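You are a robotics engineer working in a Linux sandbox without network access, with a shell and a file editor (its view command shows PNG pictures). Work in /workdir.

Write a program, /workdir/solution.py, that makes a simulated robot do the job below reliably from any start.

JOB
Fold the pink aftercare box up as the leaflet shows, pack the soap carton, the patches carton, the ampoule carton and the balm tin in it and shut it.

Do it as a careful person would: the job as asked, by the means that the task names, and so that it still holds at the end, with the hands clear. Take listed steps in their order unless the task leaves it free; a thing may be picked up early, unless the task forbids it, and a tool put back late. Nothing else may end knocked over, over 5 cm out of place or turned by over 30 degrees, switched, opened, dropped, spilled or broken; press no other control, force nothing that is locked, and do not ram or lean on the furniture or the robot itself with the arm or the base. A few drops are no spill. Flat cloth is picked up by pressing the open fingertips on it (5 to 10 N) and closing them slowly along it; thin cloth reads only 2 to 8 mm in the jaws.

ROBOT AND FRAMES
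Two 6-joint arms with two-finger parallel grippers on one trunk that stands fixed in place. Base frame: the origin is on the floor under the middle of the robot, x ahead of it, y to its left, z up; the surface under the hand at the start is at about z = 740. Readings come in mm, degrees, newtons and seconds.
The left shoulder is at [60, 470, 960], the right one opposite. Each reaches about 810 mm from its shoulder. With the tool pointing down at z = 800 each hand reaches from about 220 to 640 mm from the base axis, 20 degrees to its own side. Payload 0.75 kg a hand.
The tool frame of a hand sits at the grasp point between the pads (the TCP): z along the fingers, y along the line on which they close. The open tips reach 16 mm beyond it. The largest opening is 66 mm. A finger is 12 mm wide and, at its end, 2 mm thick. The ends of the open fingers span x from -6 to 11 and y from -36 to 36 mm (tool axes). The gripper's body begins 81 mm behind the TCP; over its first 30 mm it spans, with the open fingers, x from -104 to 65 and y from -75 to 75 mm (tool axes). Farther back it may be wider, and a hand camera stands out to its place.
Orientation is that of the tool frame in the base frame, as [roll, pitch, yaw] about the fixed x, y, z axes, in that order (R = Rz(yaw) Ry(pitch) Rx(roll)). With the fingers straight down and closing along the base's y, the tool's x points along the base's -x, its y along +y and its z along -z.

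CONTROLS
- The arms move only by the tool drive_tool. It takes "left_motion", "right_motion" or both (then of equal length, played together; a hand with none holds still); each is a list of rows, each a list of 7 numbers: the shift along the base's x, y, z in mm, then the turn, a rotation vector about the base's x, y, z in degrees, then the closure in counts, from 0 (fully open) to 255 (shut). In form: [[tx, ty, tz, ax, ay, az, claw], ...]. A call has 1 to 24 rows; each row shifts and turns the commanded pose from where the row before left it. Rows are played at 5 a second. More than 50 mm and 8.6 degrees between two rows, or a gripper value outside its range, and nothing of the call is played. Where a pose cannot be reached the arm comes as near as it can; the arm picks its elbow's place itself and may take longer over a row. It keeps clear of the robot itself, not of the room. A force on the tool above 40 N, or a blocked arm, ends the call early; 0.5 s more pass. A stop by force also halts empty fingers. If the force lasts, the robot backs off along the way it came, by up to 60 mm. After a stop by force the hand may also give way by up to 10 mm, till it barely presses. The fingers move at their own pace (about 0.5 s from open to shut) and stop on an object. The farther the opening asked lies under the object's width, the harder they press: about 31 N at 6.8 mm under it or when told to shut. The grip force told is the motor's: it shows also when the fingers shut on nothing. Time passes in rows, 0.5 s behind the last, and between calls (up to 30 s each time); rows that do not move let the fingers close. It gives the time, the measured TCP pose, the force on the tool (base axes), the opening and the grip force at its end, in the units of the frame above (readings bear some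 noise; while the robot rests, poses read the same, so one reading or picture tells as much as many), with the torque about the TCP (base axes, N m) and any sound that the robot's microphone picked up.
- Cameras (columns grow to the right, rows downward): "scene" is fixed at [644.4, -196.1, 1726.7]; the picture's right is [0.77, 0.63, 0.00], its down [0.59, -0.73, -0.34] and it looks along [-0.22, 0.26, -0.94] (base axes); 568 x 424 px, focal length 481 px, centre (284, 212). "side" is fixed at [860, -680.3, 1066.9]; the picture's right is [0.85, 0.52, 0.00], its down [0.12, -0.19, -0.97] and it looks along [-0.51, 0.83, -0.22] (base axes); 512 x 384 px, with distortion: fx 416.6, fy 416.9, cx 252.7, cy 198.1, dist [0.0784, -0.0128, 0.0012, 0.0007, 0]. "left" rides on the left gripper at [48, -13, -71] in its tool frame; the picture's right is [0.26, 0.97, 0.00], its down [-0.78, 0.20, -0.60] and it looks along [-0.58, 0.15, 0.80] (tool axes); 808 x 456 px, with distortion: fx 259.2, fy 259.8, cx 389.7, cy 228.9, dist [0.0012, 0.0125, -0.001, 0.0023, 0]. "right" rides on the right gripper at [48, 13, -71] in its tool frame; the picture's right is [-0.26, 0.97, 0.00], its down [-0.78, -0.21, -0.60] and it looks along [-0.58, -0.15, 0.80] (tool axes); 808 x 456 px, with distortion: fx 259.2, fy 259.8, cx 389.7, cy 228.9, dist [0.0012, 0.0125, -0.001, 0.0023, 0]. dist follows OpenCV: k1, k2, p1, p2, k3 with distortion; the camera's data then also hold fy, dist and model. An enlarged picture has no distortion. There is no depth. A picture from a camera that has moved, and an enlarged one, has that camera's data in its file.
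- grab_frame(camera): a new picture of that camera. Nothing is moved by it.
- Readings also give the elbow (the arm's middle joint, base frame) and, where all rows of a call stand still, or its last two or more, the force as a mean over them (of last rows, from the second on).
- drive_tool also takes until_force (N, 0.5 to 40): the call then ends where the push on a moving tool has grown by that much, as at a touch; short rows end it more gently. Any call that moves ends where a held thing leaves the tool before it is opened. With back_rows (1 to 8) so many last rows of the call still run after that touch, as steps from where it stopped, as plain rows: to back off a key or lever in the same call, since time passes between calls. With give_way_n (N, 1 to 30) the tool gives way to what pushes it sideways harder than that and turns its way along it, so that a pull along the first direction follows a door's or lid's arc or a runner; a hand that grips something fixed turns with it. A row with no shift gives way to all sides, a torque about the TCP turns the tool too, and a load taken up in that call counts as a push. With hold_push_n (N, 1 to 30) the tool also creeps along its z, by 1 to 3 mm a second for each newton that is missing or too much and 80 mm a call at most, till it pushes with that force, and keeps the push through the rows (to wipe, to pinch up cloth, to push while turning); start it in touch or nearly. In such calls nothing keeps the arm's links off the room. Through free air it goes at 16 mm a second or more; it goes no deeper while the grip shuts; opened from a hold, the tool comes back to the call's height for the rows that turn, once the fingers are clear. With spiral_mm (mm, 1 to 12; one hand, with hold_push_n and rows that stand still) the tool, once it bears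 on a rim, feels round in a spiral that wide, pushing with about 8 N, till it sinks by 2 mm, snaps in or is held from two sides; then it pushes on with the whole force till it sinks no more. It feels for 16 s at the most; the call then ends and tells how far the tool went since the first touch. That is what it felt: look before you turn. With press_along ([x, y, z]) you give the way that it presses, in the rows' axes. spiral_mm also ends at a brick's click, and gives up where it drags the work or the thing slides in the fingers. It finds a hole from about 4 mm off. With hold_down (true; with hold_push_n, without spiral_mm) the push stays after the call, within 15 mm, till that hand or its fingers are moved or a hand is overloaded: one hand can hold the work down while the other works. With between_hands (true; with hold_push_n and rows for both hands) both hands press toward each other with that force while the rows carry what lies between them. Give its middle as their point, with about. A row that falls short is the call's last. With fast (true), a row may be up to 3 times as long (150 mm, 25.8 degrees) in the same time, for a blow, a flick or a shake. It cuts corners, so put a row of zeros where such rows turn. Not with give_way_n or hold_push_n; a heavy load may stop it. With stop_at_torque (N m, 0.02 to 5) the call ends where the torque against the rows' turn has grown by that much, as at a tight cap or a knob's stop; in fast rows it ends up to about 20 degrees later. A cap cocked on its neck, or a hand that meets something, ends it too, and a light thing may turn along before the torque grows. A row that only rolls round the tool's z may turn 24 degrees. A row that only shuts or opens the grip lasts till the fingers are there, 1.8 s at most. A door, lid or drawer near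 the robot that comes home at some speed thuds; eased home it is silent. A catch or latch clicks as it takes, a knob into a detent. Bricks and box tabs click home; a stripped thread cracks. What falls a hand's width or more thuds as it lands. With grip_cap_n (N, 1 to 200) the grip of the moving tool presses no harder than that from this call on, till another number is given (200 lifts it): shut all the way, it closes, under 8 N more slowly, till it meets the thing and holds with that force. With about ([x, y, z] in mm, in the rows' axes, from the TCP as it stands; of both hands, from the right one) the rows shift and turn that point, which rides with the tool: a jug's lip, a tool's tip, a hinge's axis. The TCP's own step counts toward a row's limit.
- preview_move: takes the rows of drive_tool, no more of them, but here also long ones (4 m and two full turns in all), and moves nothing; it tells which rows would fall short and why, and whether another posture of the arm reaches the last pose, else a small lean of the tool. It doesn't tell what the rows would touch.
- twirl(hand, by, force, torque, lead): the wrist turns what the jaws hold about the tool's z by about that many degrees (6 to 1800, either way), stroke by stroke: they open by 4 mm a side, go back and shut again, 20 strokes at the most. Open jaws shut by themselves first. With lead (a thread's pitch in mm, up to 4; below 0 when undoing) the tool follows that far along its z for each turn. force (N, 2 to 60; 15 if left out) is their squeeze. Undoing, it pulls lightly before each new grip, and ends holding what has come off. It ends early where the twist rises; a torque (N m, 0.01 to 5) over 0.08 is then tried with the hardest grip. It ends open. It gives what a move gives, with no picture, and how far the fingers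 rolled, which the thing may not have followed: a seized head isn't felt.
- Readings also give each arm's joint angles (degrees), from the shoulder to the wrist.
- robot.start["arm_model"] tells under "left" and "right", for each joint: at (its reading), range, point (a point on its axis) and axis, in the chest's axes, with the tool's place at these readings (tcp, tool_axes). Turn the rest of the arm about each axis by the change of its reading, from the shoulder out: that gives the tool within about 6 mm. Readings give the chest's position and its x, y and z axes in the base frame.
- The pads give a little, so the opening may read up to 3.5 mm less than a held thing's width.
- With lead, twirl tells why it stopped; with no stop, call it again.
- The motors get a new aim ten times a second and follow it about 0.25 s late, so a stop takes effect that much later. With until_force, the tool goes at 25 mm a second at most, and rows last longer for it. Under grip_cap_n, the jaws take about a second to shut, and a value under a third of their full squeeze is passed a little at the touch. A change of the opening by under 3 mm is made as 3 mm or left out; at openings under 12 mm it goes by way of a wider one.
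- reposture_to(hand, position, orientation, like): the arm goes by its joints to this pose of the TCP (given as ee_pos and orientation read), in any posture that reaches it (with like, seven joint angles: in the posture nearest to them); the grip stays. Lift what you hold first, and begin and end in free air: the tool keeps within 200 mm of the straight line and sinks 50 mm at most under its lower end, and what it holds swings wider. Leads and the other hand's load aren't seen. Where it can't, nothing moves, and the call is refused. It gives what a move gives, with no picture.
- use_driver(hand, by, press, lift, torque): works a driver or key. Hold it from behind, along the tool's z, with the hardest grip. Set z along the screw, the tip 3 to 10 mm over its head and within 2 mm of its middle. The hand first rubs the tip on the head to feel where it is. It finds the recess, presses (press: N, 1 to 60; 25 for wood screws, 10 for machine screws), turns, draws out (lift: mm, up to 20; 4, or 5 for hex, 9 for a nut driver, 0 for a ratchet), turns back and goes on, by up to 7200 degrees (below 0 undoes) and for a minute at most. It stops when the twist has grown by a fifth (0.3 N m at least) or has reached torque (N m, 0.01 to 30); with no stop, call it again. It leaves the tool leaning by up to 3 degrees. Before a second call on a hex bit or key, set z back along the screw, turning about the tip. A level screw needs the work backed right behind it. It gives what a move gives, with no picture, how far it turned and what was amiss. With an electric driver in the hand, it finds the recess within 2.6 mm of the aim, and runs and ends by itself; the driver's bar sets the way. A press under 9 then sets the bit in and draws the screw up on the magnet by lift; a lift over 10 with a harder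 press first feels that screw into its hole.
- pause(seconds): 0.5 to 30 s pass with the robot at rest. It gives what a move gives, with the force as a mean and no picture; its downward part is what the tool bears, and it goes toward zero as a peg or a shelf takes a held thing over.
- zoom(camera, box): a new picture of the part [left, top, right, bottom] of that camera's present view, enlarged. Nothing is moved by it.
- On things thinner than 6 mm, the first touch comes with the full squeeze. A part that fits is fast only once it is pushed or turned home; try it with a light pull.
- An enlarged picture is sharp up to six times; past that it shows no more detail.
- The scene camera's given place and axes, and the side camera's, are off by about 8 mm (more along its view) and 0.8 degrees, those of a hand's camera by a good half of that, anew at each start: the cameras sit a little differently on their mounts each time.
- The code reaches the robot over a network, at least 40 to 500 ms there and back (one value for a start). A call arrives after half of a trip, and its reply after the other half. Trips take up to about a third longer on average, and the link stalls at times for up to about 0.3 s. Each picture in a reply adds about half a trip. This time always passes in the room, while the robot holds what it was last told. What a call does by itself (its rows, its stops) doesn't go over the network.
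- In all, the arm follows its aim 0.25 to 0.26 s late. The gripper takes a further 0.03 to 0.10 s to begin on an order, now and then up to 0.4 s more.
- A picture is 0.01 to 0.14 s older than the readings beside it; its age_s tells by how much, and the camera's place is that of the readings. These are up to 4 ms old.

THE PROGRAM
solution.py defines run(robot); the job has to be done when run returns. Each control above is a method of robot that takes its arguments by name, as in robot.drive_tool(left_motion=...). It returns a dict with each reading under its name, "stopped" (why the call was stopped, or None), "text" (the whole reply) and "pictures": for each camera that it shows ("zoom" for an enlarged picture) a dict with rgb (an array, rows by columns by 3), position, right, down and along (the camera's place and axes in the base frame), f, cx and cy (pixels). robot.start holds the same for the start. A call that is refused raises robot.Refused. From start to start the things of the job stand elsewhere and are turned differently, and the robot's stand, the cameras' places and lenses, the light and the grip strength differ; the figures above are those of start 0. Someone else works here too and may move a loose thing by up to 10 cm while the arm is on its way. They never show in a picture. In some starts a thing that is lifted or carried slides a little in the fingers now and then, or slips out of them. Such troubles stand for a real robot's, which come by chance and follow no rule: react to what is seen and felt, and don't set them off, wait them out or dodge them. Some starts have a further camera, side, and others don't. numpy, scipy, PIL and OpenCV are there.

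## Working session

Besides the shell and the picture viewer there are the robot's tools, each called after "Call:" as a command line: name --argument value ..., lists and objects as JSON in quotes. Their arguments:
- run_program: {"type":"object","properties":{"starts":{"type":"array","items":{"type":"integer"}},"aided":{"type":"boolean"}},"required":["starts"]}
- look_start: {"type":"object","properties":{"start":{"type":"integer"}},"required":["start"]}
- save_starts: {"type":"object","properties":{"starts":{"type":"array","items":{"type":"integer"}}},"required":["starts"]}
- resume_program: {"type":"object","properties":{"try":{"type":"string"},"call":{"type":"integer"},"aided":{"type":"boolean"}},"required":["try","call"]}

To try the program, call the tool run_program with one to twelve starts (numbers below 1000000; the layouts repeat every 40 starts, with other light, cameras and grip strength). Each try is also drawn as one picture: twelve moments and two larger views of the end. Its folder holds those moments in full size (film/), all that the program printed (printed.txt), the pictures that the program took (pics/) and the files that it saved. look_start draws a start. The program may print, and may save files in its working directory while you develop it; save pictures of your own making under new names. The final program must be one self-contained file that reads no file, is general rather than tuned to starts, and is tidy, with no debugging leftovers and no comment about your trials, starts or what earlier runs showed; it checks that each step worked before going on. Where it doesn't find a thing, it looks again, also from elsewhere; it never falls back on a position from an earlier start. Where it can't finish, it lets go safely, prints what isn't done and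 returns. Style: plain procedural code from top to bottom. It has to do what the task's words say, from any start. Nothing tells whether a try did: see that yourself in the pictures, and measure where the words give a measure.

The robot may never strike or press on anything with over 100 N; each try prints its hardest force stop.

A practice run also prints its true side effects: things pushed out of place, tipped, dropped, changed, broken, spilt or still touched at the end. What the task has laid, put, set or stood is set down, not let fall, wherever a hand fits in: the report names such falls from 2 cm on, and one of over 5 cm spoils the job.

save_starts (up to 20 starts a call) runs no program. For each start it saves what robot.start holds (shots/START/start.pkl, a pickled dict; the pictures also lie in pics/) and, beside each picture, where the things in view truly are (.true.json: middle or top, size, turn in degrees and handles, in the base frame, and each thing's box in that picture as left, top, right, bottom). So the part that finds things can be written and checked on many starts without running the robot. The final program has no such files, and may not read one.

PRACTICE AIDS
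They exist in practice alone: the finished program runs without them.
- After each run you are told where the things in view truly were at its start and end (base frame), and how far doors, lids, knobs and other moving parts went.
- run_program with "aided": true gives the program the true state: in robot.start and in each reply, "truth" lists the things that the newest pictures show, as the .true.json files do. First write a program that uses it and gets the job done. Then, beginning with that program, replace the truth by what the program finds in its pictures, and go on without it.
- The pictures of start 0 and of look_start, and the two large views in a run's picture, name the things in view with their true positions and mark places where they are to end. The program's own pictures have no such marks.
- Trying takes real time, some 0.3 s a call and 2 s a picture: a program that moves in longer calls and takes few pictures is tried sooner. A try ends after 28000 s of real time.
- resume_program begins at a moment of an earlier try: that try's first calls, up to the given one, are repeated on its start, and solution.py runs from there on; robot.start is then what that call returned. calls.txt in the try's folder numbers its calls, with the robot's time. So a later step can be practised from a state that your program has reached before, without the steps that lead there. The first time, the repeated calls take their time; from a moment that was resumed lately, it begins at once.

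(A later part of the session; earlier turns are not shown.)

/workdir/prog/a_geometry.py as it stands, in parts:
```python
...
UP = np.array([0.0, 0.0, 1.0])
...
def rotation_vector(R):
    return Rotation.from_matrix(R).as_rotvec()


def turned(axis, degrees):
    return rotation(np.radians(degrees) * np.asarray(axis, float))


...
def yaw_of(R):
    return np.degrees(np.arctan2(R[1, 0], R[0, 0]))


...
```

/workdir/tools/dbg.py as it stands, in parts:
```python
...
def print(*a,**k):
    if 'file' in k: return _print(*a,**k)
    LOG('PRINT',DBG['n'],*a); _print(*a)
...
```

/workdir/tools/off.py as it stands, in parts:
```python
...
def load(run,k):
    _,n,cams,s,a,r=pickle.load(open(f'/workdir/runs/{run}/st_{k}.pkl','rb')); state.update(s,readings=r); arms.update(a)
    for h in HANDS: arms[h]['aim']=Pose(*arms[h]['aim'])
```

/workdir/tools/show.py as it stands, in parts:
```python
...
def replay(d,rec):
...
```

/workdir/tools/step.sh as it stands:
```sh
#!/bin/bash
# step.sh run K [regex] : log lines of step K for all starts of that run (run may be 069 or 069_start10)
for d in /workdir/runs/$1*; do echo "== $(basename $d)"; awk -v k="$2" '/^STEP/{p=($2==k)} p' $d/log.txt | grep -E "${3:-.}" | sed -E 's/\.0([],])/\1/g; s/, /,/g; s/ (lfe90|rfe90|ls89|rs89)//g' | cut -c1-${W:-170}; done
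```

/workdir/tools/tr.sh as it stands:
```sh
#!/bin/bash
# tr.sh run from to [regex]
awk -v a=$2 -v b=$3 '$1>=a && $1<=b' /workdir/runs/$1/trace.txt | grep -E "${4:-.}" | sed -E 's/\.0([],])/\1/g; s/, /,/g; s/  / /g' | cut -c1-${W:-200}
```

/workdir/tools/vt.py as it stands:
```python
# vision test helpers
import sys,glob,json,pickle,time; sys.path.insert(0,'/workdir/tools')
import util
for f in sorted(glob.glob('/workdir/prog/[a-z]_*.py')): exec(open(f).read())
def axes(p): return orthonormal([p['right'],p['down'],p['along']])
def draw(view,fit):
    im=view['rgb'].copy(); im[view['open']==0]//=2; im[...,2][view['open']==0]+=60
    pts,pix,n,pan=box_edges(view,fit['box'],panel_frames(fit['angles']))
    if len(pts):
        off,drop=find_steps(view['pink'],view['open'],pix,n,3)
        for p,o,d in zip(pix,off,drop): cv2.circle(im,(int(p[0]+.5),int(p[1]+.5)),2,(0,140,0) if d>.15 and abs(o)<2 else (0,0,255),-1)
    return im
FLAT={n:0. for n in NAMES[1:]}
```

```bash
cd /workdir && tools/step.sh 081_start40 5 | cut -c1-200 | head -60; W=200 tools/tr.sh 081_start40 386 402
```

```text
== 081_start40
STEP 5 roll the front wall in call 344 t 796
 look 348 slide_blank l   109/0.96/1.1 [375,115,-31] err [-7,-9,-1] nudge 0.4 
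   slide_blank 353 ->  
 look 356 arrange l   111/1.00/1.3 [373,104,-31] err [-3,-9,-1] nudge 0.1 wt=7(1)
 look 360 pin l   160/0.99/0.8 [373,105,-30] err [-3,-8,-0] nudge 0.2 
 look 365 fold_front r  direct 143/0.94/1.0 [379,112,-30] err [2,-1,0] nudge 0.1 ls=76(77) rs=76(76) lfe=79(78) rfe=77(76) fw=-0(nan) wt=0(nan) iw=54(51)
   ~ lift_front 371 iw51 rfe77 fw55 ls77 lfe79 rs75 [379,114,-29,0]
 look 375 fold_front r  direct 101/0.94/1.6 [381,114,-29] err [2,-0,0] nudge 0.1 ls=76(77) rs=74(75) lfe=79(78) rfe=77(76) fw=29(nan) wt=-0(1) iw=54(51)
   roll_front 389 ->  
 look 394 press_tabs_home l FAILED wide 228/0.98/0.4 [381,114,-29] err [2,1,0] nudge 0.2 wt=84(61) iw=96(119)
   land_on_ridge 399 left -61.5 -> -63.9 
   land_on_ridge 403 left -59.5 -> -63.2 
   land_on_ridge 407 left -63.5 -> -64.4 
   land_on_ridge 411 left -60.5 -> -62.3 
   land_on_ridge 415 left -58.5 -> -60.5 
   land_on_ridge 419 left -62.5 -> -64.4 
   ~ press_tabs_home 422 rfe89 iw92 wt44 fw85 lfe89 ls88 rs88 [373,105,-29,0]
   press_tabs_home 424 2 ->  
 look 427 fold_front r   87/0.75/1.8 [371,101,-28] err [-9,-16,1] nudge 0.3 ls=85(83) rs=83(82) lfe=85(82) rfe=85(81) fw=70(52) wt=74(34) iw=90(71)
 look 430 pin l   169/0.90/0.6 [373,111,-29] err [-7,-6,-0] nudge 0.5 lfe=87(82) fw=71(52) wt=74(34) iw=90(71)
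 look 435 fold_front r  direct 97/0.97/2.5 [378,115,-29] err [-2,-2,0] nudge 0.1 ls=76(83) rs=80(82) lfe=80(82) rfe=80(nan) fw=55(52) wt=30(34) iw=69(71)
   roll_front 447 ->  
 look 452 press_tabs_home l FAILED wide 233/0.98/0.4 [378,115,-29] err [-2,-1,0] nudge 0.5 wt=84(61) iw=96(119)
   land_on_ridge 455 left -61.5 -> -60.5 
   land_on_ridge 459 left -59.5 -> -60.8 
   land_on_ridge 461 left -63.5 -> -62.5 
   ~ press_tabs_home 466 iw119 fw90 wt60 ls88 rs88 [378,116,-29,3]
   land_on_ridge 472 left -60.5 -> -62.1 
   land_on_ridge 478 left -58.5 -> -58.7 
   land_on_ridge 480 left -62.5 -> -61.5 
   ~ press_tabs_home 483 rfe89 iw95 fw87 wt48 lfe89 ls87 rs87 [373,109,-30,0]
   press_tabs_home 485 2 ->  
 look 488 fold_front r   89/0.75/2.6 [369,98,-28] err [-8,-17,1] nudge 0.3 ls=85(83) rs=84(82) lfe=85(82) rfe=85(81) fw=70(52) wt=74(35) iw=89(72)
 look 491 pin l   166/0.88/0.6 [371,108,-29] err [-6,-7,-0] nudge 0.4 fw=70(52) wt=74(35) iw=89(72)
 look 496 fold_front r  direct 98/0.97/2.5 [376,110,-29] err [-3,-2,-0] nudge 0.2 ls=76(82) rs=80(nan) lfe=80(82) rfe=80(nan) fw=55(52) wt=30(35) iw=70(71)
   roll_front 508 ->  
 look 513 press_tabs_home l FAILED wide 232/0.97/0.4 [376,110,-29] err [-3,-2,-0] nudge 0.4 wt=84(61) iw=96(119)
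   land_on_ridge 516 left -61.5 -> -60.5 
   ~ press_tabs_home 521 iw119 wt60 fw90 ls88 rs88 [378,110,-30,0]
   land_on_ridge 527 left -59.5 -> -60.4 
   land_on_ridge 529 left -63.5 -> -62.5 
  TEXT 532 ['heard: click,click']
   ~ press_tabs_home 534 iw97 fw90 wt84 [376,110,-30,0]
   ~ press_tabs_home 537 wt90 iw90 fw90 [376,110,-31,0]
   press_tabs_home 539 2 ->  
 look 542 fold_front r   103/0.96/1.8 [378,109,-30] err [3,-1,1] nudge 0.1 ls=89(89) rs=90(89) lfe=89(90) rfe=89(90) fw=90(89) wt=84(90) iw=96(90)
386 bear_down r [30.5,-51.5,35.7] off [-2.6,3.7,2.4] F [-2,13,13] w 32.6/30 g 10.2
387 bear_down r [30.6,-54.2,29.2] off [-2.5,3.7,2.4] F [-3,8,17] w 27.7/23 g 11.1
388 bear_down r [30.5,-57.9,23] off [-2.5,3.7,0.8] F [-2,18,8] w 20.9/15 g 10.5
389 roll_front r [30.5,-62.8,17.7] off [-2.5,0.1,2.7] F [1,16,0] w 9.5/9 g 12.0
390 unpin l [-22.4,41.1,7.1] off [0.7,-2.8,2.6] F [-1,-0,-4] w 0.0/0 g 0.0
391 rise l [-24.1,40.9,96.6] off [-1.1,-2.9,1.6] F [-1,-1,-3] w 0.0/0 g 0.2
392 press_tabs_home l [-120.3,-1.3,114.7] off [-0.4,-1.2,-0.3] F [4,-0,-3] w 65.9/66 g 0.1
393 look l [-120.4,-1.2,114.7] off [-0.5,-1.2,-0.4] F [4,-0,-2] w 65.9/66 g 0.0 r [30.4,-64.3,17.4] off [-2.5,-1.3,2.4] F [1,12,2] w 9.0/9 g 10.9
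395 press_tabs_home l [-72.2,-59.8,88.5] off [-0.2,0.2,-1.5] F [-5,3,1] w 0.0/0 g 1.8
396 land_on_ridge l [-74.1,-60,65.7] off [-2,0.4,-2.2] F [1,-1,2] w 0.0/0 g 1.0
397 land_on_ridge l [-78.2,-57.2,45.4] off [-5.9,3.1,-8.5] F [2,-2,2] w 0.0/0 g 1.0
398 land_on_ridge l [-70.9,-65.2,71] off [1,-1.3,2.9] F [2,1,-4] w 0.0/0 g 1.1
399 land_on_ridge l [-78.6,-62.3,45.9] off [-6.3,1.5,-7.9] F [-0,0,1] w 0.0/0 g 1.4
400 land_on_ridge l [-74.1,-56.6,67.6] off [-1.9,1.9,-0.4] F [-0,-0,-4] w 0.0/0 g 1.4
401 land_on_ridge l [-76.5,-53.6,45.9] off [-4.3,4.7,-7.9] F [1,-0,3] w 0.0/0 g 0.7
402 land_on_ridge l [-70.2,-63.8,70.2] off [1.7,-0.5,2.1] F [-1,1,-4] w 0.0/0 g 0.9
```

```bash
cd /workdir && cat tools/pics.py tools/show.py; grep -h "press_tabs_home l" runs/081*/log.txt runs/074*/log.txt | cut -c1-150
```

```text
# pics.py run n1 n2 ... : sheet of the pictures taken at these (program) call numbers -> /tmp/a.png
import sys; A=sys.argv[1:]; sys.argv=sys.argv[:1]
exec(open('/workdir/tools/show.py').read())
ims=[]
for a in A:
    if '_' in a: d='/workdir/runs/'+a; continue
    im=cv2.imread(picfile(d,int(a)))[:,:,::-1].copy(); im=cv2.resize(im,(520,int(520*im.shape[0]/im.shape[1]))); cv2.putText(im,a,(5,20),0,.7,(255,0,0),2); ims.append(im)
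util.sheet(ims,'/tmp/a.png',2 if len(ims)<5 else 3,1.0)
# show.py run_dir n1 n2 ... : replays looks offline with the present vision code -> /tmp/a.png
exec(open('/workdir/tools/vt.py').read())
SHORT={n:''.join(w[0] for w in n.split()) for n in NAMES[1:]}; SHORT.update(lid='lid',flap='fl')
def picfile(d,n):
    calls=[int(l.split()[0]) for l in open(d+'/calls.txt') if l.split()[-1] in('grab_frame','zoom')]
    files=sorted((f for f in glob.glob(d+'/pics/*.png') if '/000_' not in f),key=lambda f:int(f.split('/')[-1].split('_')[0]))
    return files[calls.index(n)-len(calls)]
def replay(d,rec):
    h=rec['hand']; pic=util.load(picfile(d,rec['n'])); got={}
    class Rb:
        def grab_frame(s,camera): return {'pictures':{camera:pic}}
        def pause(s,seconds): return {**rec['readings'],'text':'','stopped':None}
    state.update(clicks=0,guesses=(),robot=Rb(),readings=rec['readings'],box=rec['box'],angles=dict(rec['angles']),estimate=rec['estimate'].copy(),covariance=rec['covariance'].copy(),calibrated=rec['calibrated'])
    arms['right']=dict(holds=None); arms[h]=dict(model=rec['model'],mount=rec['mount'],holds=h=='right' and rec['readings']['right_grip_force']>4); g=globals(); sb=g['see_box']
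    def spy(view,*a): got['view']=view; got.setdefault('fits',[]).append(sb(view,*a)); return got['fits'][-1]
    g['see_box']=spy; G=rec['doubt']
    if isinstance(G,dict): G=[x for k,s in G.items() for x in around(k,s)]
    rec['doubt']={k:1 for x in G for k in x}
    try: ok=look(h,G,rec['still'])
    finally: g['see_box']=sb
    fit=got['fits'][-1 if ok else 0]; T=rec['truth']; b=T.get('box'); A=fit['angles']
    err=np.array([*(state['box'][1][:2]-b['centre'][:2]),yaw_of(state['box'][0])-b['yaw']]) if b and ok else np.zeros(3)
    line=f"{d[-11:]} {rec['n']} {h[0]} {'ok' if ok else 'FAIL'} {len(got['fits'])} {fit['found']}/{fit['share']:.2f}/{fit['sure']:.1f} err {err.round(1).tolist()} "+' '.join(f"{SHORT[k]}={A[k]:.0f}({T.get(k,np.nan):.0f})~{fit['spread'][k]:.1f}" for k in A if k in rec['doubt'] or abs(A[k]-T.get(k,A[k]))>5)
    return ok,got['view'],fit,err,line
if __name__=='__main__' and len(sys.argv)>1:
    ims=[]
    for a in sys.argv[1:]:
        if '_' in a: d='/workdir/runs/'+a; L={r['n']:r for r in pickle.load(open(d+'/looks.pkl','rb'))}; continue
        ok,v,fit,err,line=replay(d,L[int(a)]); print(line); ims.append(draw(v,fit))
    util.sheet(ims,'/tmp/a.png',2 if len(ims)<5 else 3,1.0 if len(ims)<5 else 0.66)
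 look 425 press_tabs_home l   235/0.98/0.4 [374,92,-30] err [0,1,1] nudge 0.2 wt=84(60) iw=96(119)
 look 354 press_tabs_home l   241/0.97/0.4 [374,105,-30] err [4,6,1] nudge 0.3 wt=84(60) iw=96(120)
 look 529 press_tabs_home l   234/0.99/0.4 [370,103,-31] err [-3,-5,0] nudge 0.2 wt=84(60) iw=96(119)
 look 612 press_tabs_home l   230/0.99/0.4 [371,99,-30] err [7,-2,0] nudge 0.4 wt=84(60) iw=96(119)
 look 483 press_tabs_home l   199/0.91/1.0 [373,103,-29] err [-12,-0,0] nudge 0.8 wt=84(61) iw=96(119)
 look 556 press_tabs_home l FAILED wide 215/0.99/0.4 [386,105,-27] err [-3,0,2] nudge 0.1 wt=84(61) iw=96(119)
 look 628 press_tabs_home l   208/0.96/0.5 [372,93,-29] err [-13,-5,1] nudge 0.9 wt=84(61) iw=96(118)
 look 378 press_tabs_home l   219/0.96/0.4 [375,96,-32] err [0,-0,0] nudge 0.3 wt=84(60) iw=96(119)
 look 488 press_tabs_home l   213/0.96/0.4 [371,97,-31] err [-8,0,1] nudge 0.4 wt=84(60) iw=96(119)
 look 394 press_tabs_home l FAILED wide 228/0.98/0.4 [381,114,-29] err [2,1,0] nudge 0.2 wt=84(61) iw=96(119)
 look 452 press_tabs_home l FAILED wide 233/0.98/0.4 [378,115,-29] err [-2,-1,0] nudge 0.5 wt=84(61) iw=96(119)
 look 513 press_tabs_home l FAILED wide 232/0.97/0.4 [376,110,-29] err [-3,-2,-0] nudge 0.4 wt=84(61) iw=96(119)
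 look 430 press_tabs_home l   220/0.97/0.4 [374,97,-32] err [2,-1,0] nudge 0.2 wt=84(60) iw=96(119)
 look 381 press_tabs_home l   248/0.95/0.4 [372,97,-31] err [8,7,1] nudge 0.4 wt=84(60) iw=96(119)
 look 364 press_tabs_home l   223/0.97/0.4 [371,99,-34] err [4,-2,1] nudge 0.2 wt=84(60) iw=96(119)
 look 317 press_tabs_home l   229/0.94/0.4 [371,101,-28] err [6,2,1] nudge 0.4 wt=84(60) iw=96(119)
 look 375 press_tabs_home l   210/0.95/0.4 [380,94,-31] err [-4,-1,0] nudge 0.2 wt=84(60) iw=96(120)
 look 338 press_tabs_home l   212/0.97/0.4 [369,101,-33] err [1,-2,0] nudge 0.1 wt=84(60) iw=96(119)
 look 417 press_tabs_home l   200/0.95/0.7 [371,91,-33] err [-20,-10,-1] nudge 0.4 wt=84(60) iw=96(119)
 look 390 press_tabs_home l   219/0.97/0.4 [375,104,-31] err [-5,5,0] nudge 0.2 wt=84(61) iw=96(119)
 look 334 press_tabs_home l   221/0.94/0.4 [375,100,-32] err [1,-0,0] nudge 0.2 wt=84(60) iw=96(119)
 look 389 press_tabs_home l   234/0.97/0.4 [378,89,-32] err [2,-2,0] nudge 0.3 wt=84(64) iw=96(116)
 look 383 press_tabs_home l   204/0.94/0.5 [364,99,-32] err [-6,-5,-1] nudge 0.2 wt=84(60) iw=96(119)
 look 353 press_tabs_home l   230/0.98/0.4 [383,106,-30] err [5,6,2] nudge 0.5 wt=84(60) iw=96(120)
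 look 342 press_tabs_home l   218/0.99/0.5 [375,94,-31] err [-5,6,1] nudge 0.3 wt=84(60) iw=96(119)
 look 397 press_tabs_home l   241/0.99/0.5 [382,96,-30] err [-5,4,1] nudge 0.5 wt=84(63) iw=96(117)
 look 364 press_tabs_home l   229/0.99/0.4 [379,115,-30] err [7,3,0] nudge 0.1 wt=84(60) iw=96(119)
```

```bash
cd /workdir && grep -l "HEARD in" runs/*/log.txt; tools/step.sh 081_start40 6 | cut -c1-260 | head -40; W=230 tools/tr.sh 081_start40 543 600 | tail -32
```

```text
== 081_start40
STEP 6 fold the back ears in call 542 t 1256
 look 546 hold_front r   92/0.98/1.5 [376,108,-30] err [1,-2,1] nudge 0.0 wt=84(90) iw=96(90)
 look 554 fold_ear l FAILED wide 148/0.99/1.5 [361,96,-18] err [6,-3,2] nudge 0.0 lbe=0(0) wt=84(90)
 look 559 find_box l FAILED wide 177/0.98/0.7 [361,96,-18] err [6,-3,1] nudge 0.0 lbe=20(nan) wt=84(90)
  TEXT 560 ['left hand out of reach,approached as far as the arm can: row 12 (row 12: the arm would meet the other arm; short by 14.0 mm and 4']
PRINT 560 Could not fold the back ears in: a hand is hindered by the robot itself
  TEXT 561 ['left hand out of reach,approached as far as the arm can: row 1 (row 1: the arm would meet the other arm; short by 4.0 mm and 0.0 ','right hand out of reach,a
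  REFUSED 562 it found no way there; nothing moved
PRINT 562 Could not fold the back ears in: it found no way there; nothing moved
  TEXT 564 ['right hand out of reach,approached as far as the arm can: row 11 (row 11: the arm would meet the other arm; short by 5.0 mm and 0']
  TEXT 565 ['right hand out of reach,approached as far as the arm can: row 1 (row 1: the arm would meet the other arm; short by 9.0 mm and 0.0']
  REFUSED 566 it found no way there; nothing moved
PRINT 566 Could not fold the back ears in: it found no way there; nothing moved
  TEXT 567 ['stopped in row 2 (left hand): the arm was blocked (arm near the other arm); the commanded pose is now the measured one']
GAVE UP
543 travel l [-133.3,117.9,241.6] off [-1.8,-2.8,-2.5] F [-6,-0,-2] w 66.1/66 g 0.1
544 travel r [34.2,-67.6,131.7] off [1.1,-4.7,1.8] F [-1,-14,-2] w 66.1/66 g 0.0
545 look l [-133.4,118,241.6] off [-1.9,-2.7,-2.5] F [-5,-0,-2] w 66.1/66 g 0.0 r [34.3,-67.3,131.7] off [1.2,-4.4,1.8] F [-1,-15,-1] w 66.1/66 g 0.1
547 hold_front r [35.7,-64.9,79.6] off [2.7,-2,-0.4] F [0,-3,2] w 51.1/30 g 0.0
548 hold_front r [36.1,-64.8,16.5] off [3.1,-1.8,1.5] F [0,2,2] w 30.2/30 g 0.1
549 hold_front r [36.1,-65.3,15.9] off [3,-2.3,0.9] F [0,0,3] w 8.8/9 g 16.2
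550 carry r [36.1,-65.3,15.8] off [3.1,-2.2,0.8] F [0,8,8] w 8.8/9 g 16.0
551 carry r [30.4,-63.3,15.7] off [-2.6,-0.4,0.7] F [1,9,14] w 8.8/9 g 16.3
552 travel l [-56.2,37.6,124.2] off [-1.1,-2.3,-0.8] F [-4,3,0] w 66.1/66 g 0.0
553 look l [-55.9,37.5,124] off [-0.9,-2.5,-1] F [-4,3,0] w 66.1/66 g 0.0 r [30.5,-63.6,15.6] off [-2.5,-0.7,0.6] F [1,8,15] w 8.8/9 g 16.4
555 rise l [-56.7,37.2,149.7] off [-1.7,-2.8,-0.3] F [-1,1,-4] w 66.1/66 g 0.0
556 travel l [-33.6,64.1,239.5] off [-2.8,-2.1,-0.8] F [-7,2,-3] w 66.1/66 g 0.1
557 travel l [-33.2,65.5,238.3] off [-2.5,-1.1,-2.1] F [-7,2,-1] w 66.1/66 g 0.1
558 look l [-32.9,65.4,238.4] off [-2.2,-1.2,-2] F [-7,3,-2] w 66.1/66 g 0.1 r [30.3,-64.2,15.8] off [-2.6,-1.2,0.8] F [1,8,15] w 8.8/9 g 16.1
560 travel l [-40.3,-13.2,164.1] off [-0.7,4.7,11] F [-4,7,-0] w 66.1/66 g 0.1
561 let_go l [-40.1,-13.2,164.2] off [0.2,0.1,0.1] F [-5,6,0] w 66.1/66 g 0.2 r [29.1,-72.8,1.5] off [-1.2,-7.9,-14.2] F [-2,-1,7] w 10.4/9 g 6.8
563 let_go l [-39.9,-13.2,162] off [0.2,-0.1,-2.2] F [-5,6,-0] w 66.1/66 g 0.1 r [29.3,-72.7,1.5] off [0.2,0.1,-0] F [-3,-9,14] w 10.8/10 g 2.3
564 let_go r [28.2,-82.3,1.8] off [-1.4,-5.8,-54.6] F [3,14,-2] w 29.9/30 g 0.0
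565 let_go r [28.2,-82.4,1.8] off [-1.4,-5.9,-54.6] F [3,13,-3] w 29.9/30 g 0.0
567 let_go STOP l [-39.4,-13.4,161.2] off [0.6,-0.1,-0.9] F [2,-2,0] w 66.1/66 g 0.1 r [28.7,-82.2,2] off [0.4,0.2,0.2] F [1,2,-0] w 29.9/30 g 0.0
```

```bash
cd /workdir && sed -n '/^def search_box/,$p' prog/b_vision.py
```

```text
def search_box(view, box, angles, shift, turn, unsure=()):
    """The box frame, within this shift and turn on the table, that best matches the pink.

    Panels that move with the unsure creases are left out.
    """
    frames = panel_frames(angles)
    sure = ~MOVES_WITH[:, [NAMES.index(name) for name in unsure]].any(1)
    faces = placed(frames, FACE_PANEL, FACE_PLACE)[sure[FACE_PANEL]]
    rim = placed(frames, EDGE_PANEL, EDGE_PLACE + 6 * EDGE_NORMAL)[sure[EDGE_PANEL]][::2]
    centre = faces.mean(0) * (1, 1, 0)
    for step, thin in ((12, 3), (5, 1), (2, 1)):
        R, eye = camera_in(box, view)
        clear = rim[first_hit(frames, eye, rim - eye) < 0]
        points = np.vstack([faces, clear])[::thin]
        sign = np.r_[np.ones(len(faces)), -np.ones(len(clear))][::thin]
        card = cv2.GaussianBlur(view['card'], (0, 0), step / 3)
        offsets = np.arange(-(shift // step), shift // step + 1) * step
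        shifts = np.array([(x, y, 0) for x in offsets for y in offsets], float)
        best = (-np.inf, None, None)
        for yaw in np.arange(-(turn // (step / 2.5)), turn // (step / 2.5) + 1) * step / 2.5:
            moved = (points - centre) @ turned(UP, yaw).T + centre
            pixels, inside = to_pixels(view, ((moved - eye) @ R)[None] + (shifts @ R)[:, None])
            pixels = (pixels * inside[..., None] + 0.5).astype(int)
            match = card[pixels[..., 1], pixels[..., 0]] * inside * sign
            score = np.where(match < 0, 3 * match, match).sum(1)
            score -= 0.3 * np.minimum(np.linalg.norm(shifts, axis=1) + 2.5 * abs(yaw), 30) / thin
            if score.max() > best[0]:
                best = (score.max(), yaw, shifts[score.argmax()])
        spin = turned(UP, best[1])
        box = (box[0] @ spin, box[1] + box[0] @ (best[2] + centre - spin @ centre))
        shift, turn = step + 3, step / 2.5 + 1.3
    return box


def pink_covered(view, box, frames):
    """How many points of a coarse grid in the picture the card would cover that are pink, less those that are not."""
    if 'grid' not in view:
        height, width = view['card'].shape
        v, u = np.mgrid[4:height:7, 4:width:7].reshape(2, -1)
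        known = view['open'][v, u] > 0
        view['grid'] = to_rays(view, np.c_[u, v][known]), view['card'][v, u][known]
    rays, card = view['grid']
    R, eye = camera_in(box, view)
    return card[first_hit(frames, eye, rays @ R.T) >= 0].sum()


def fit_box(view, box, angles, doubt, sway):
    """Fits the box frame and the creases to the card's edges.

    doubt gives the spread of each crease that may be fitted, sway that of the frame's height and tilt.
    Returns the frame, the angles, their spreads and the number and share of the edge points found.
    """
    names = list(doubt)
    index = [NAMES.index(name) for name in names]
    angles, (R, t) = dict(angles), box
    stiffness = 1 / np.array([8, 8, sway[0], sway[1], sway[1], 3] + [doubt[name] for name in names]) ** 2
    moved = np.zeros(len(stiffness))
    for reach in (20, 14, 9, 6, 4, 3, 3) if sway[0] > 5 else (10, 7, 4, 3, 3):
        frames = panel_frames(angles)
        points, pixels, normals, panel = box_edges(view, (R, t), frames)
        if len(points) < 10:
            return dict(box=(R, t), angles=angles, spread=dict(doubt), found=0, share=0.0, sure=np.inf, score=-np.inf)
        offset, drop = find_steps(view['pink'], view['open'], pixels, normals, reach)
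        R_camera, eye = camera_in((R, t), view)
        gradient = normal_gradient(view, (points - eye) @ R_camera, normals) @ R_camera.T
        columns = [gradient, np.radians(np.cross(points, gradient))]
        for name, j in zip(names, index):
            lever = points - frames[0][j] @ [*PANELS[name][1], 0] - frames[1][j]
            swing = np.cross(frames[0][j] @ CREASE_AXIS[name], lever)
            columns.append((np.radians((swing * gradient).sum(1)) * MOVES_WITH[panel, j])[:, None])
        step, information, miss = robust_step(np.hstack(columns), offset, 0.25 * (drop > 0.15), reach, stiffness, moved)
        moved += step
        R, t = R @ rotation(np.radians(step[3:6])), t + R @ step[:3]
        for name, change in zip(names, step[6:]):
            angles[name] += change
    covariance = np.linalg.inv(information)
    spread = np.sqrt(np.diag(covariance))
    found = (drop > 0.15) & (np.abs(miss) < 2)
    score = (np.where(found, 1 - 0.25 * miss ** 2, -1).sum() + pink_covered(view, (R, t), panel_frames(angles))
             - 0.5 * stiffness @ moved ** 2)
    return dict(box=(R, t), angles=angles, spread=dict(zip(names, spread[6:])), found=int(found.sum()),
                share=found.mean(), sure=max(spread[0], spread[1]), covariance=covariance[:6, :6], score=score)
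```

```bash
cd /workdir && cat > /tmp/t1.py <<'E'
import sys; A=sys.argv[1:]; sys.argv=sys.argv[:1]
exec(open('/workdir/tools/show.py').read())
for a in A:
    if '_' in a: d='/workdir/runs/'+a; L={r['n']:r for r in pickle.load(open(d+'/looks.pkl','rb'))}; continue
    rec=L[int(a)]; ok,v,fit,err,line=replay(d,rec); R,t=fit['box']; print(line[:70],'z',round(t[2]-740,1),'tilt',np.degrees(rotation_vector(turned(UP,-yaw_of(R))@R)).round(1),'true tilt',rec['truth'].get('box',{}).get('tilt'),rec['truth'].get('box',{}).get('centre'),np.sqrt(np.diag(fit['covariance'])).round(2))
E
python /tmp/t1.py 081_start40 348 356 360 394 430 452 513 554 559 081_start37 437 449 483 556 628 081_start33 425; grep offsets runs/081*/log.txt
```

```text
081_start40 348 l ok 1 109/0.96/1.1 err [-6.6, -8.8, -0.7]  z -2.2 tilt [ 0.4 -0.8  0. ] true tilt 0 [382.0, 124.0, 742.0] [1.08 0.63 1.52 0.61 0.68 0.25]
081_start40 356 l ok 1 111/1.00/1.3 err [-2.9, -8.6, -0.5] wt=7(1)~2.0 z -0.1 tilt [-0.  -0.3 -0. ] true tilt 0 [376.0, 113.0, 742.0] [1.27 0.63 2.09 0.69 0.71 0.29]
081_start40 360 l ok 1 160/0.99/0.8 err [-3.2, -8.4, -0.4]  z 0.5 tilt [-0.1 -0.4 -0. ] true tilt 0 [376.0, 113.0, 742.0] [0.82 0.63 1.04 0.42 0.34 0.19]
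081_start40 394 l FAIL 3 228/0.98/0.4 err [0.0, 0.0, 0.0] wt=84(61)~2. z 2.8 tilt [ 1.8 -0.3  0. ] true tilt 3 [379.0, 113.0, 745.0] [0.38 0.41 1.05 0.42 0.37 0.14]
081_start40 430 l ok 1 169/0.90/0.6 err [-7.3, -5.8, -0.4] lfe=87(82)~ z 0.8 tilt [-0.3 -0.8 -0. ] true tilt 0 [380.0, 117.0, 742.0] [0.52 0.63 1.1  0.43 0.31 0.15]
081_start40 452 l FAIL 3 233/0.98/0.4 err [0.0, 0.0, 0.0] wt=84(61)~2. z 3.4 tilt [ 3.1 -0.   0. ] true tilt 4 [380.0, 116.0, 746.0] [0.39 0.39 1.06 0.43 0.37 0.14]
081_start40 513 l FAIL 3 232/0.97/0.4 err [0.0, 0.0, 0.0] wt=84(61)~2. z 1.9 tilt [ 2.3 -0.2  0. ] true tilt 3 [379.0, 112.0, 745.0] [0.41 0.38 1.06 0.41 0.36 0.14]
081_start40 554 l FAIL 3 148/0.99/1.5 err [0.0, 0.0, 0.0] lbe=1(0)~1.1 z 3.7 tilt [ 2.6 -0.2  0. ] true tilt 4 [355.0, 99.0, 746.0] [1.01 1.5  1.65 0.53 0.51 0.26]
081_start40 559 l FAIL 3 177/0.98/0.7 err [0.0, 0.0, 0.0] lbe=20(nan)~ z 5.2 tilt [ 2.3 -0.4  0. ] true tilt 4 [355.0, 99.0, 746.0] [0.31 0.71 1.53 0.58 0.61 0.2 ]
081_start37 437 l ok 1 100/1.00/1.5 err [-10.8, -2.4, -0.3]  z -0.4 tilt [-0.   0.1  0. ] true tilt 0 [383.0, 117.0, 742.0] [1.49 0.63 2.2  0.69 0.76 0.33]
081_start37 449 l ok 1 160/1.00/0.8 err [-12.4, -3.9, -0.3]  z 0.0 tilt [ 0.   0.1 -0. ] true tilt 0 [380.0, 105.0, 742.0] [0.81 0.62 1.14 0.43 0.34 0.19]
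081_start37 483 l ok 1 199/0.91/1.0 err [-12.0, -0.4, 0.2] wt=84(61)~2 z 3.7 tilt [ 1.7 -0.6  0. ] true tilt 3 [385.0, 103.0, 745.0] [0.38 1.01 1.14 0.5  0.41 0.14]
081_start37 556 l FAIL 3 215/0.99/0.4 err [0.0, 0.0, 0.0] wt=84(61)~2. z 3.9 tilt [ 2.6  0.2 -0. ] true tilt 4 [389.0, 105.0, 746.0] [0.33 0.42 1.03 0.47 0.38 0.13]
081_start37 628 l ok 1 208/0.96/0.5 err [-12.8, -4.5, 0.6] wt=84(61)~2 z 4.2 tilt [ 1.  -0.6  0. ] true tilt 2 [385.0, 98.0, 744.0] [0.34 0.46 1.02 0.47 0.37 0.13]
081_start33 425 l ok 1 235/0.98/0.4 err [0.4, 0.6, 0.8] wt=84(60)~2.0  z 0.4 tilt [ 0.2 -0.2  0. ] true tilt 0 [374.0, 91.0, 742.0] [0.4  0.36 0.99 0.39 0.29 0.13]
runs/081_start33/log.txt:  offsets [0.1,-0.1,0.2,0,-1,2.6,1,0.4,-0.3,-2.3,-1.5,-1.5]
runs/081_start34/log.txt:  offsets [0.3,-0.1,0.2,-2.2,-1.6,3,0.4,0.4,-0.2,-1.9,1.3,1.2]
runs/081_start35/log.txt:  offsets [0.3,-0,0.2,1.6,-1.2,0.4,1.2,0,-0,-2.8,-1,2.4]
runs/081_start36/log.txt:  offsets [-0,0.4,-0.2,-0.4,-1.6,1.2,-0.7,-0.2,0.4,1.1,-1.1,-3.5]
runs/081_start37/log.txt:  offsets [0.1,0,0.3,1,1.9,3,-0,-0.1,0.2,1.6,-0.7,0.7]
runs/081_start38/log.txt:  offsets [0.1,0,0.2,-0.9,-0,-0,-0.3,-0.1,0.1,1.4,0.5,-0.8]
runs/081_start39/log.txt:  offsets [0.1,0.3,-0.3,0.2,1.8,-0.1,-0.5,-0.1,0.2,2.9,-0.9,-2.6]
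runs/081_start40/log.txt:  offsets [-0.3,-0.1,-0,3.7,-0.8,-0.3,-0.4,-0.1,0.4,0.6,-1.3,0.4]
runs/081_start42/log.txt:  offsets [0,-0.1,-0,0.7,-0.6,2.8,-0,0.2,-0.1,-0.8,0.5,0.6]
runs/081_start43/log.txt:  offsets [0.1,0.1,0.1,-3.8,-1.3,-2.8,0.4,0.1,-0.3,-1.4,1.2,-0]
```

```bash
cd /workdir && grep -c FAILED runs/081*/log.txt | tr '\n' ' '; grep -h "look.*FAILED" runs/081*/log.txt runs/074*/log.txt | cut -c1-120; tools/step.sh 081_start42 9 | cut -c1-200 | head -30;  tools/step.sh 081_start42 15 | cut -c1-200 | head -12; tools/step.sh 081 9 "~ " | cut -c1-130
```

```text
runs/081_start33/log.txt:0 runs/081_start34/log.txt:0 runs/081_start35/log.txt:0 runs/081_start36/log.txt:1 runs/081_start37/log.txt:14 runs/081_start38/log.txt:0 runs/081_start39/log.txt:0 runs/081_start40/log.txt:5 runs/081_start42/log.txt:0 runs/081_start43/log.txt:1  look 358 fold_flat l FAILED wide 39/0.33/3.6 [352,170,-28] err [23,-13,2] nudge 0.0 rs=113(72) rfe=-46(-0) rbe=-46(1)
 look 556 press_tabs_home l FAILED wide 215/0.99/0.4 [386,105,-27] err [-3,0,2] nudge 0.1 wt=84(61) iw=96(119)
 look 758 hold_front r FAILED wide 60/0.54/1.3 [351,74,-19] err [-4,-10,1] nudge 0.0 lfe=89(82) rfe=89(82) fw=87(51) wt=
 look 762 find_box r FAILED wide 176/0.69/0.9 [351,74,-19] err [-4,-10,1] nudge 0.0 lfe=89(82) rfe=89(82) fw=87(51) wt=8
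 look 769 hold_front r FAILED wide 54/0.44/1.6 [352,81,-19] err [-3,-3,1] nudge 0.0 lfe=89(82) rfe=89(82) fw=86(51) wt=8
 look 773 find_box r FAILED wide 175/0.68/0.9 [352,81,-19] err [-3,-3,1] nudge 0.0 lfe=89(82) rfe=89(82) fw=87(51) wt=83
 look 780 hold_front r FAILED wide 53/0.43/1.6 [352,81,-19] err [-3,-3,1] nudge 0.0 lfe=89(82) rfe=89(82) fw=86(51) wt=8
 look 784 find_box r FAILED wide 177/0.69/0.9 [352,81,-19] err [-3,-3,1] nudge 0.0 lfe=89(82) rfe=89(82) fw=87(51) wt=83
 look 791 hold_front r FAILED wide 51/0.41/1.6 [352,82,-19] err [-3,-2,1] nudge 0.0 lfe=89(82) rfe=89(82) fw=86(51) wt=8
 look 795 find_box r FAILED wide 177/0.67/0.9 [352,82,-19] err [-3,-2,1] nudge 0.0 lfe=89(82) rfe=89(82) fw=87(51) wt=83
 look 905 hold_front r FAILED wide 60/0.60/1.7 [341,89,-14] err [-18,-22,1] nudge 0.0 lfe=89(82) rfe=89(82) fw=81(50) wt
 look 912 hold_front r FAILED wide 67/0.66/1.5 [352,102,-15] err [-7,-9,-0] nudge 0.0 lfe=89(82) rfe=89(82) fw=81(50) wt
 look 916 find_box r FAILED wide 201/0.69/0.9 [352,102,-15] err [-7,-9,-0] nudge 0.0 lfe=89(82) rfe=89(82) fw=82(50) wt=
 look 923 hold_front r FAILED wide 75/0.64/1.5 [357,111,-15] err [-2,-0,0] nudge 0.0 lfe=89(82) rfe=89(82) fw=81(50) wt=
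 look 927 find_box r FAILED wide 210/0.70/0.7 [357,111,-15] err [-2,-0,0] nudge 0.0 lfe=89(82) rfe=89(82) fw=81(50) wt=8
 look 394 press_tabs_home l FAILED wide 228/0.98/0.4 [381,114,-29] err [2,1,0] nudge 0.2 wt=84(61) iw=96(119)
 look 452 press_tabs_home l FAILED wide 233/0.98/0.4 [378,115,-29] err [-2,-1,0] nudge 0.5 wt=84(61) iw=96(119)
 look 513 press_tabs_home l FAILED wide 232/0.97/0.4 [376,110,-29] err [-3,-2,-0] nudge 0.4 wt=84(61) iw=96(119)
 look 554 fold_ear l FAILED wide 148/0.99/1.5 [361,96,-18] err [6,-3,2] nudge 0.0 lbe=0(0) wt=84(90)
 look 559 find_box l FAILED wide 177/0.98/0.7 [361,96,-18] err [6,-3,1] nudge 0.0 lbe=20(nan) wt=84(90)
 look 449 fold_ear l FAILED wide 168/0.98/0.9 [368,103,-16] err [10,6,2] nudge 0.0 lbe=84(84)
 look 781 shut_lid r FAILED wide 165/0.63/0.6 [372,82,-41] err [8,4,1] nudge 0.0 lfe=84(90) wt=73(85) iw=89(94) fl=84(25
 look 785 find_box r FAILED wide 45/0.21/3.2 [372,82,-41] err [8,4,1] nudge 0.0 lfe=84(90) wt=73(85) iw=89(94) fl=84(25)
 look 791 shut_lid r FAILED wide 174/0.65/0.6 [365,81,-42] err [1,3,-0] nudge 0.0 lfe=84(90) wt=73(85) iw=89(94) fl=84(2
 look 795 find_box r FAILED wide 173/0.69/0.8 [365,81,-42] err [1,3,-0] nudge 0.0 lfe=84(90) wt=73(85) iw=89(94) fl=84(2
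 look 801 shut_lid r FAILED wide 177/0.67/0.6 [364,80,-42] err [0,2,-0] nudge 0.0 lfe=84(90) wt=73(85) iw=89(94) fl=84(2
 look 805 find_box r FAILED wide 177/0.70/0.8 [364,80,-42] err [0,2,-0] nudge 0.0 lfe=84(90) wt=73(85) iw=89(94) fl=84(2
 look 811 shut_lid r FAILED wide 169/0.65/0.6 [365,80,-42] err [1,2,-0] nudge 0.0 lfe=84(90) wt=73(85) fl=84(25)
 look 827 shut_lid r FAILED wide 171/0.64/0.5 [371,84,-40] err [7,6,2] nudge 0.0 lfe=84(90) wt=73(85) iw=89(94) fl=89(25
 look 831 find_box r FAILED wide 46/0.21/3.2 [371,84,-40] err [7,6,2] nudge 0.0 lfe=84(90) wt=73(85) iw=89(94) fl=90(25)
 look 834 find_box r FAILED wide 255/0.69/0.9 [371,84,-40] err [7,6,2] nudge 0.0 wt=73(85) iw=89(94) fl=90(25)
 look 837 find_box r FAILED wide 195/0.66/0.9 [371,84,-40] err [7,6,2] nudge 0.0 lfe=84(90) wt=73(85) iw=89(94) fl=90(25
 look 843 shut_lid r FAILED wide 169/0.65/0.6 [364,78,-42] err [0,0,-0] nudge 0.0 lfe=84(90) wt=73(85) iw=89(94) fl=89(2
 look 847 find_box r FAILED wide 174/0.69/0.8 [364,78,-42] err [0,0,-0] nudge 0.0 lfe=84(90) wt=73(85) iw=89(94) fl=91(2
 look 850 find_box r FAILED wide 255/0.70/0.9 [364,78,-42] err [0,0,-0] nudge 0.0 wt=73(85) fl=90(25)
 look 854 find_box r FAILED wide 199/0.66/0.9 [364,78,-42] err [0,0,-0] nudge 0.0 lfe=84(90) wt=73(85) iw=89(94) fl=90(2
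 look 860 shut_lid r FAILED wide 169/0.65/0.6 [364,78,-42] err [0,0,-0] nudge 0.0 lfe=84(90) wt=73(85) iw=89(94) fl=89(2
 look 867 shut_lid r FAILED wide 170/0.65/0.6 [365,79,-42] err [1,1,0] nudge 0.0 lfe=84(90) wt=73(85) iw=89(94) fl=90(25
 look 906 shut_lid l FAILED wide 56/0.54/2.0 [358,82,-42] err [29,42,-0] nudge 0.0 bw=91(45) lid=83(10) lw=90(84) fl=87(
 look 909 find_box l FAILED wide 129/0.58/1.0 [358,82,-42] err [29,42,-0] nudge 0.0 bw=98(45) lid=91(10) lw=90(84) fl=87
 look 912 find_box l FAILED wide 50/0.26/3.0 [358,82,-42] err [29,42,-0] nudge 0.0 bw=56(45) lid=61(10) lw=90(84) fl=87(
 look 1027 shut_lid r FAILED wide 166/0.63/0.6 [365,85,-42] err [-6,0,0] nudge 0.0 lw=90(84) fl=97(43)
 look 1031 find_box r FAILED wide 64/0.25/3.0 [365,85,-42] err [-6,0,0] nudge 0.0 lw=91(84) fl=97(43)
 look 1037 shut_lid r FAILED wide 168/0.62/0.7 [360,86,-42] err [-11,1,0] nudge 0.0 fl=97(43)
 look 1041 find_box r FAILED wide 155/0.67/0.8 [360,86,-42] err [-11,1,0] nudge 0.0 fl=98(43)
 look 1048 shut_lid r FAILED wide 172/0.62/0.6 [360,87,-42] err [-11,2,0] nudge 0.0 fl=97(43)
 look 1052 find_box r FAILED wide 154/0.69/0.8 [360,87,-42] err [-11,2,0] nudge 0.0 fl=97(43)
 look 1059 shut_lid r FAILED wide 171/0.63/0.6 [360,86,-42] err [-11,1,0] nudge 0.0 fl=97(43)
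 look 1063 find_box r FAILED wide 151/0.69/0.8 [360,86,-42] err [-11,1,0] nudge 0.0 fl=97(43)
 look 974 shut_lid r FAILED wide 195/0.64/0.5 [368,83,-42] err [-1,2,0] nudge 0.0 fl=85(30)
 look 981 shut_lid r FAILED wide 198/0.67/0.5 [365,82,-42] err [-4,1,0] nudge 0.0 fl=85(30)
 look 988 shut_lid r FAILED wide 199/0.68/0.5 [365,82,-42] err [-4,1,0] nudge 0.0 fl=85(30)
 look 995 shut_lid r FAILED wide 201/0.68/0.5 [365,82,-41] err [-4,1,1] nudge 0.0 fl=85(30)
 look 999 find_box r FAILED wide 181/0.70/0.6 [365,82,-41] err [-4,1,1] nudge 0.0 fl=85(30)
 look 1014 shut_lid r FAILED wide 194/0.67/0.5 [367,84,-41] err [-2,3,1] nudge 0.0 fl=83(30)
 look 1021 shut_lid r FAILED wide 200/0.68/0.5 [365,83,-42] err [-4,2,0] nudge 0.0 fl=83(30)
 look 1028 shut_lid r FAILED wide 196/0.67/0.5 [365,83,-42] err [-4,2,0] nudge 0.0 fl=83(30)
 look 1035 shut_lid r FAILED wide 196/0.67/0.5 [366,83,-42] err [-3,2,0] nudge 0.0 fl=83(30)
 look 828 shut_lid r FAILED wide 200/0.66/0.6 [353,78,-43] err [-6,-1,-1] nudge 0.0 iw=95(103) lw=89(84) fl=85(45)
 look 832 find_box r FAILED wide 68/0.26/3.0 [353,78,-43] err [-6,-1,-1] nudge 0.0 iw=95(103) lw=90(84) fl=85(45)
 look 835 find_box r FAILED wide 261/0.68/0.9 [353,78,-43] err [-6,-1,-1] nudge 0.0 iw=95(103) lw=89(84) fl=85(45)
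 look 839 find_box r FAILED wide 221/0.68/0.9 [353,78,-43] err [-6,-1,-1] nudge 0.0 iw=95(103) fl=85(45)
 look 845 shut_lid r FAILED wide 189/0.66/0.6 [362,80,-42] err [3,1,-0] nudge 0.0 iw=95(103) lw=90(84) fl=85(45)
 look 852 shut_lid r FAILED wide 194/0.67/0.6 [361,81,-42] err [2,2,-0] nudge 0.0 iw=95(103) lw=89(84) fl=85(45)
 look 859 shut_lid r FAILED wide 189/0.66/0.6 [361,81,-42] err [2,2,-0] nudge 0.0 iw=95(103) fl=85(45)
 look 863 find_box r FAILED wide 71/0.24/3.0 [361,81,-42] err [2,2,-0] nudge 0.0 iw=95(103) fl=86(45)
 look 866 find_box r FAILED wide 258/0.68/0.9 [361,81,-42] err [2,2,-0] nudge 0.0 iw=95(103) fl=86(45)
 look 870 find_box r FAILED wide 217/0.69/0.9 [361,81,-42] err [2,2,-0] nudge 0.0 iw=95(103) fl=86(45)
 look 885 shut_lid r FAILED wide 198/0.67/0.6 [353,76,-42] err [-6,-3,-0] nudge 0.0 iw=95(103) fl=97(45)
 look 892 shut_lid r FAILED wide 180/0.64/0.6 [361,80,-42] err [2,1,-0] nudge 0.0 iw=95(103) fl=98(45)
 look 899 shut_lid r FAILED wide 181/0.64/0.6 [361,81,-42] err [2,2,-0] nudge 0.0 iw=95(103) fl=99(45)
 look 906 shut_lid r FAILED wide 183/0.66/0.6 [362,81,-42] err [3,2,-0] nudge 0.0 iw=95(103) fl=99(45)
 look 755 shut_lid r FAILED wide 174/0.65/0.6 [370,88,-41] err [10,6,1] nudge 0.0 fl=85(31)
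 look 759 find_box r FAILED wide 62/0.30/2.5 [370,88,-41] err [10,6,1] nudge 0.0 fl=86(31)
 look 762 find_box r FAILED wide 254/0.69/0.9 [370,88,-41] err [10,6,1] nudge 0.0 fl=86(31)
 look 765 find_box r FAILED wide 204/0.67/0.9 [370,88,-41] err [10,6,1] nudge 0.0 fl=86(31)
 look 771 shut_lid r FAILED wide 177/0.65/0.6 [359,83,-42] err [-1,1,0] nudge 0.0 fl=85(31)
 look 775 find_box r FAILED wide 167/0.68/0.8 [359,83,-42] err [-1,1,0] nudge 0.0 fl=87(31)
 look 778 find_box r FAILED wide 255/0.68/1.0 [359,83,-42] err [-1,1,0] nudge 0.0 fl=86(31)
 look 782 find_box r FAILED wide 209/0.67/1.0 [359,83,-42] err [-1,1,0] nudge 0.0 fl=86(31)
 look 788 shut_lid r FAILED wide 177/0.65/0.6 [359,82,-42] err [-1,0,-0] nudge 0.0 fl=85(31)
 look 792 find_box r FAILED wide 166/0.68/0.8 [359,82,-42] err [-1,0,-0] nudge 0.0 fl=87(31)
 look 795 find_box r FAILED wide 257/0.69/1.0 [359,82,-42] err [-1,0,-0] nudge 0.0 fl=86(31)
 look 799 find_box r FAILED wide 209/0.67/1.0 [359,82,-42] err [-1,0,-0] nudge 0.0 fl=86(31)
 look 805 shut_lid r FAILED wide 177/0.65/0.7 [358,82,-42] err [-2,0,-0] nudge 0.0 fl=85(31)
 look 809 find_box r FAILED wide 169/0.68/0.8 [358,82,-42] err [-2,0,-0] nudge 0.0 fl=87(31)
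 look 812 find_box r FAILED wide 262/0.69/1.0 [358,82,-42] err [-2,0,-0] nudge 0.0 fl=86(31)
 look 816 find_box r FAILED wide 208/0.67/1.0 [358,82,-42] err [-2,0,-0] nudge 0.0 fl=86(31)
 look 831 shut_lid r FAILED wide 170/0.65/0.6 [372,87,-41] err [12,5,1] nudge 0.0 fl=83(31)
 look 835 find_box r FAILED wide 78/0.36/2.5 [372,87,-41] err [12,5,1] nudge 0.0 fl=83(31)
 look 841 shut_lid r FAILED wide 177/0.66/0.6 [360,83,-42] err [0,1,0] nudge 0.0 fl=83(31)
 look 845 find_box r FAILED wide 172/0.69/0.8 [360,83,-42] err [0,1,0] nudge 0.0 fl=83(31)
 look 848 find_box r FAILED wide 255/0.70/0.9 [360,83,-42] err [0,1,0] nudge 0.0 fl=83(31)
 look 852 find_box r FAILED wide 205/0.66/1.0 [360,83,-42] err [0,1,0] nudge 0.0 fl=83(31)
 look 858 shut_lid r FAILED wide 177/0.65/0.6 [359,83,-42] err [-1,1,-0] nudge 0.0 fl=83(31)
 look 862 find_box r FAILED wide 170/0.69/0.8 [359,83,-42] err [-1,1,-0] nudge 0.0 fl=83(31)
 look 865 find_box r FAILED wide 257/0.69/1.0 [359,83,-42] err [-1,1,-0] nudge 0.0 fl=83(31)
 look 869 find_box r FAILED wide 214/0.69/1.0 [359,83,-42] err [-1,1,-0] nudge 0.0 fl=83(31)
 look 875 shut_lid r FAILED wide 179/0.66/0.6 [358,82,-42] err [-2,0,0] nudge 0.0 fl=83(31)
 look 879 find_box r FAILED wide 173/0.70/0.8 [358,82,-42] err [-2,0,0] nudge 0.0 fl=83(31)
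== 081_start42
STEP 9 fold the back wall up call 629 t 1252
 look 633 hold_front r   91/0.98/1.4 [359,90,-21] err [3,-0,-0] nudge 0.1 
 look 641 raise_back l  direct 163/0.94/1.4 [360,91,-17] err [2,-4,1] nudge 0.3 bw=3(-1) lid=-2(nan) fl=57(nan)
   ~ lift_lid 647 fl35 iw95 fw90 wt86 lid51 lw87 rw92 [360,95,-19,6]
   lift_lid 649 ->  
 look 652 raise_back l   140/0.93/1.0 [359,92,-18] err [0,-2,0] nudge 0.3 bw=17(8) lid=15(nan) fl=51(nan)
   ~ push_lid_up 657 fw90 iw95 fl47 wt86 lid84 rw92 lw87 [362,91,-19,4]
   push_lid_up 659 ->  
 look 662 raise_back l   151/0.94/1.0 [364,88,-18] err [2,-3,1] nudge 0.1 bw=22(10) lid=31(nan) fl=53(47)
== 081_start42
STEP 15 shut the lid call 836 t 1608
 look 841 hold_front r   85/0.94/1.3 [317,26,-47] err [1,1,0] nudge 0.1 bw=19(9)
 look 852 shut_lid r   258/0.92/0.7 [349,57,-42] err [2,3,-0] nudge 0.3 fl=52(47)
 look 856 shut_lid l   188/0.94/0.8 [351,53,-42] err [4,-1,-0] nudge 0.4 bw=17(9) lid=28(40) fl=54(47)
PRINT 864 Could not shut the lid: the lid meets resistance
 look 874 find_box l   216/0.94/0.7 [327,19,-42] err [6,-7,1] nudge 0.3 bw=26(15) lid=31(45) fl=54(47)
 look 880 hold_front r   84/0.91/1.1 [323,26,-42] err [2,-0,1] nudge 0.2 fl=54(47)
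 look 891 shut_lid r   257/0.90/0.6 [346,60,-42] err [2,5,-0] nudge 0.9 fl=51(47)
 look 895 shut_lid l   159/0.86/0.9 [346,57,-42] err [2,2,-0] nudge 0.3 bw=21(14) lid=34(44) fl=51(47)
PRINT 902 Could not shut the lid: the lid meets resistance
 look 912 find_box l   225/0.93/0.7 [323,18,-42] err [6,-6,1] nudge 0.3 bw=22(15) lid=37(45) fl=51(47)
== 081_start33
   ~ lift_lid 664 fl40 fw90 iw93 wt88 lid12 lw89 rw90 [361,90,-20,1]
   ~ push_lid_up 675 lid8 fw90 iw93 wt88 fl48 lw89 rw90 [359,89,-18,5]
== 081_start34
   ~ lift_lid 574 fl43 fw90 iw98 wt82 lid12 lw88 rw91 [367,93,-19,2]
   ~ push_lid_up 585 lid9 iw98 fw90 wt82 fl52 lw88 rw91 [366,93,-18,5]
== 081_start35
   ~ lift_lid 751 fl47 fw90 iw98 wt82 lid12 lw90 rw89 [364,94,-20,1]
   ~ push_lid_up 762 lid9 iw98 fw90 wt82 fl55 lw90 rw89 [363,93,-19,4]
== 081_start36
   ~ lift_lid 829 fl47 fw90 iw99 wt82 lid12 lw88 rw88 [362,91,-19,0]
   ~ push_lid_up 840 lid7 fw90 iw99 wt82 fl53 lw88 rw88 [360,90,-18,5]
== 081_start37
== 081_start38
   ~ lift_lid 659 fl43 fw90 iw98 wt83 lid13 lw89 rw86 [368,91,-20,2]
   ~ push_lid_up 670 lid9 iw98 fw90 wt83 fl50 lw89 rw86 [367,91,-19,5]
== 081_start39
   ~ lift_lid 743 fl45 fw90 iw94 wt86 lid13 lw88 rw91 [367,86,-20,1]
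   ~ push_lid_up 754 lid7 iw94 fw90 wt86 fl53 lw88 rw91 [366,86,-19,5]
== 081_start40
== 081_start42
   ~ lift_lid 647 fl35 iw95 fw90 wt86 lid51 lw87 rw92 [360,95,-19,6]
   ~ push_lid_up 657 fw90 iw95 fl47 wt86 lid84 rw92 lw87 [362,91,-19,4]
== 081_start43
   ~ lift_lid 646 fl47 fw90 iw95 wt86 lid12 rw91 lw89 [365,93,-18,0]
   ~ push_lid_up 657 lid7 iw95 fw90 wt86 fl55 rw91 lw89 [364,93,-18,5]
```

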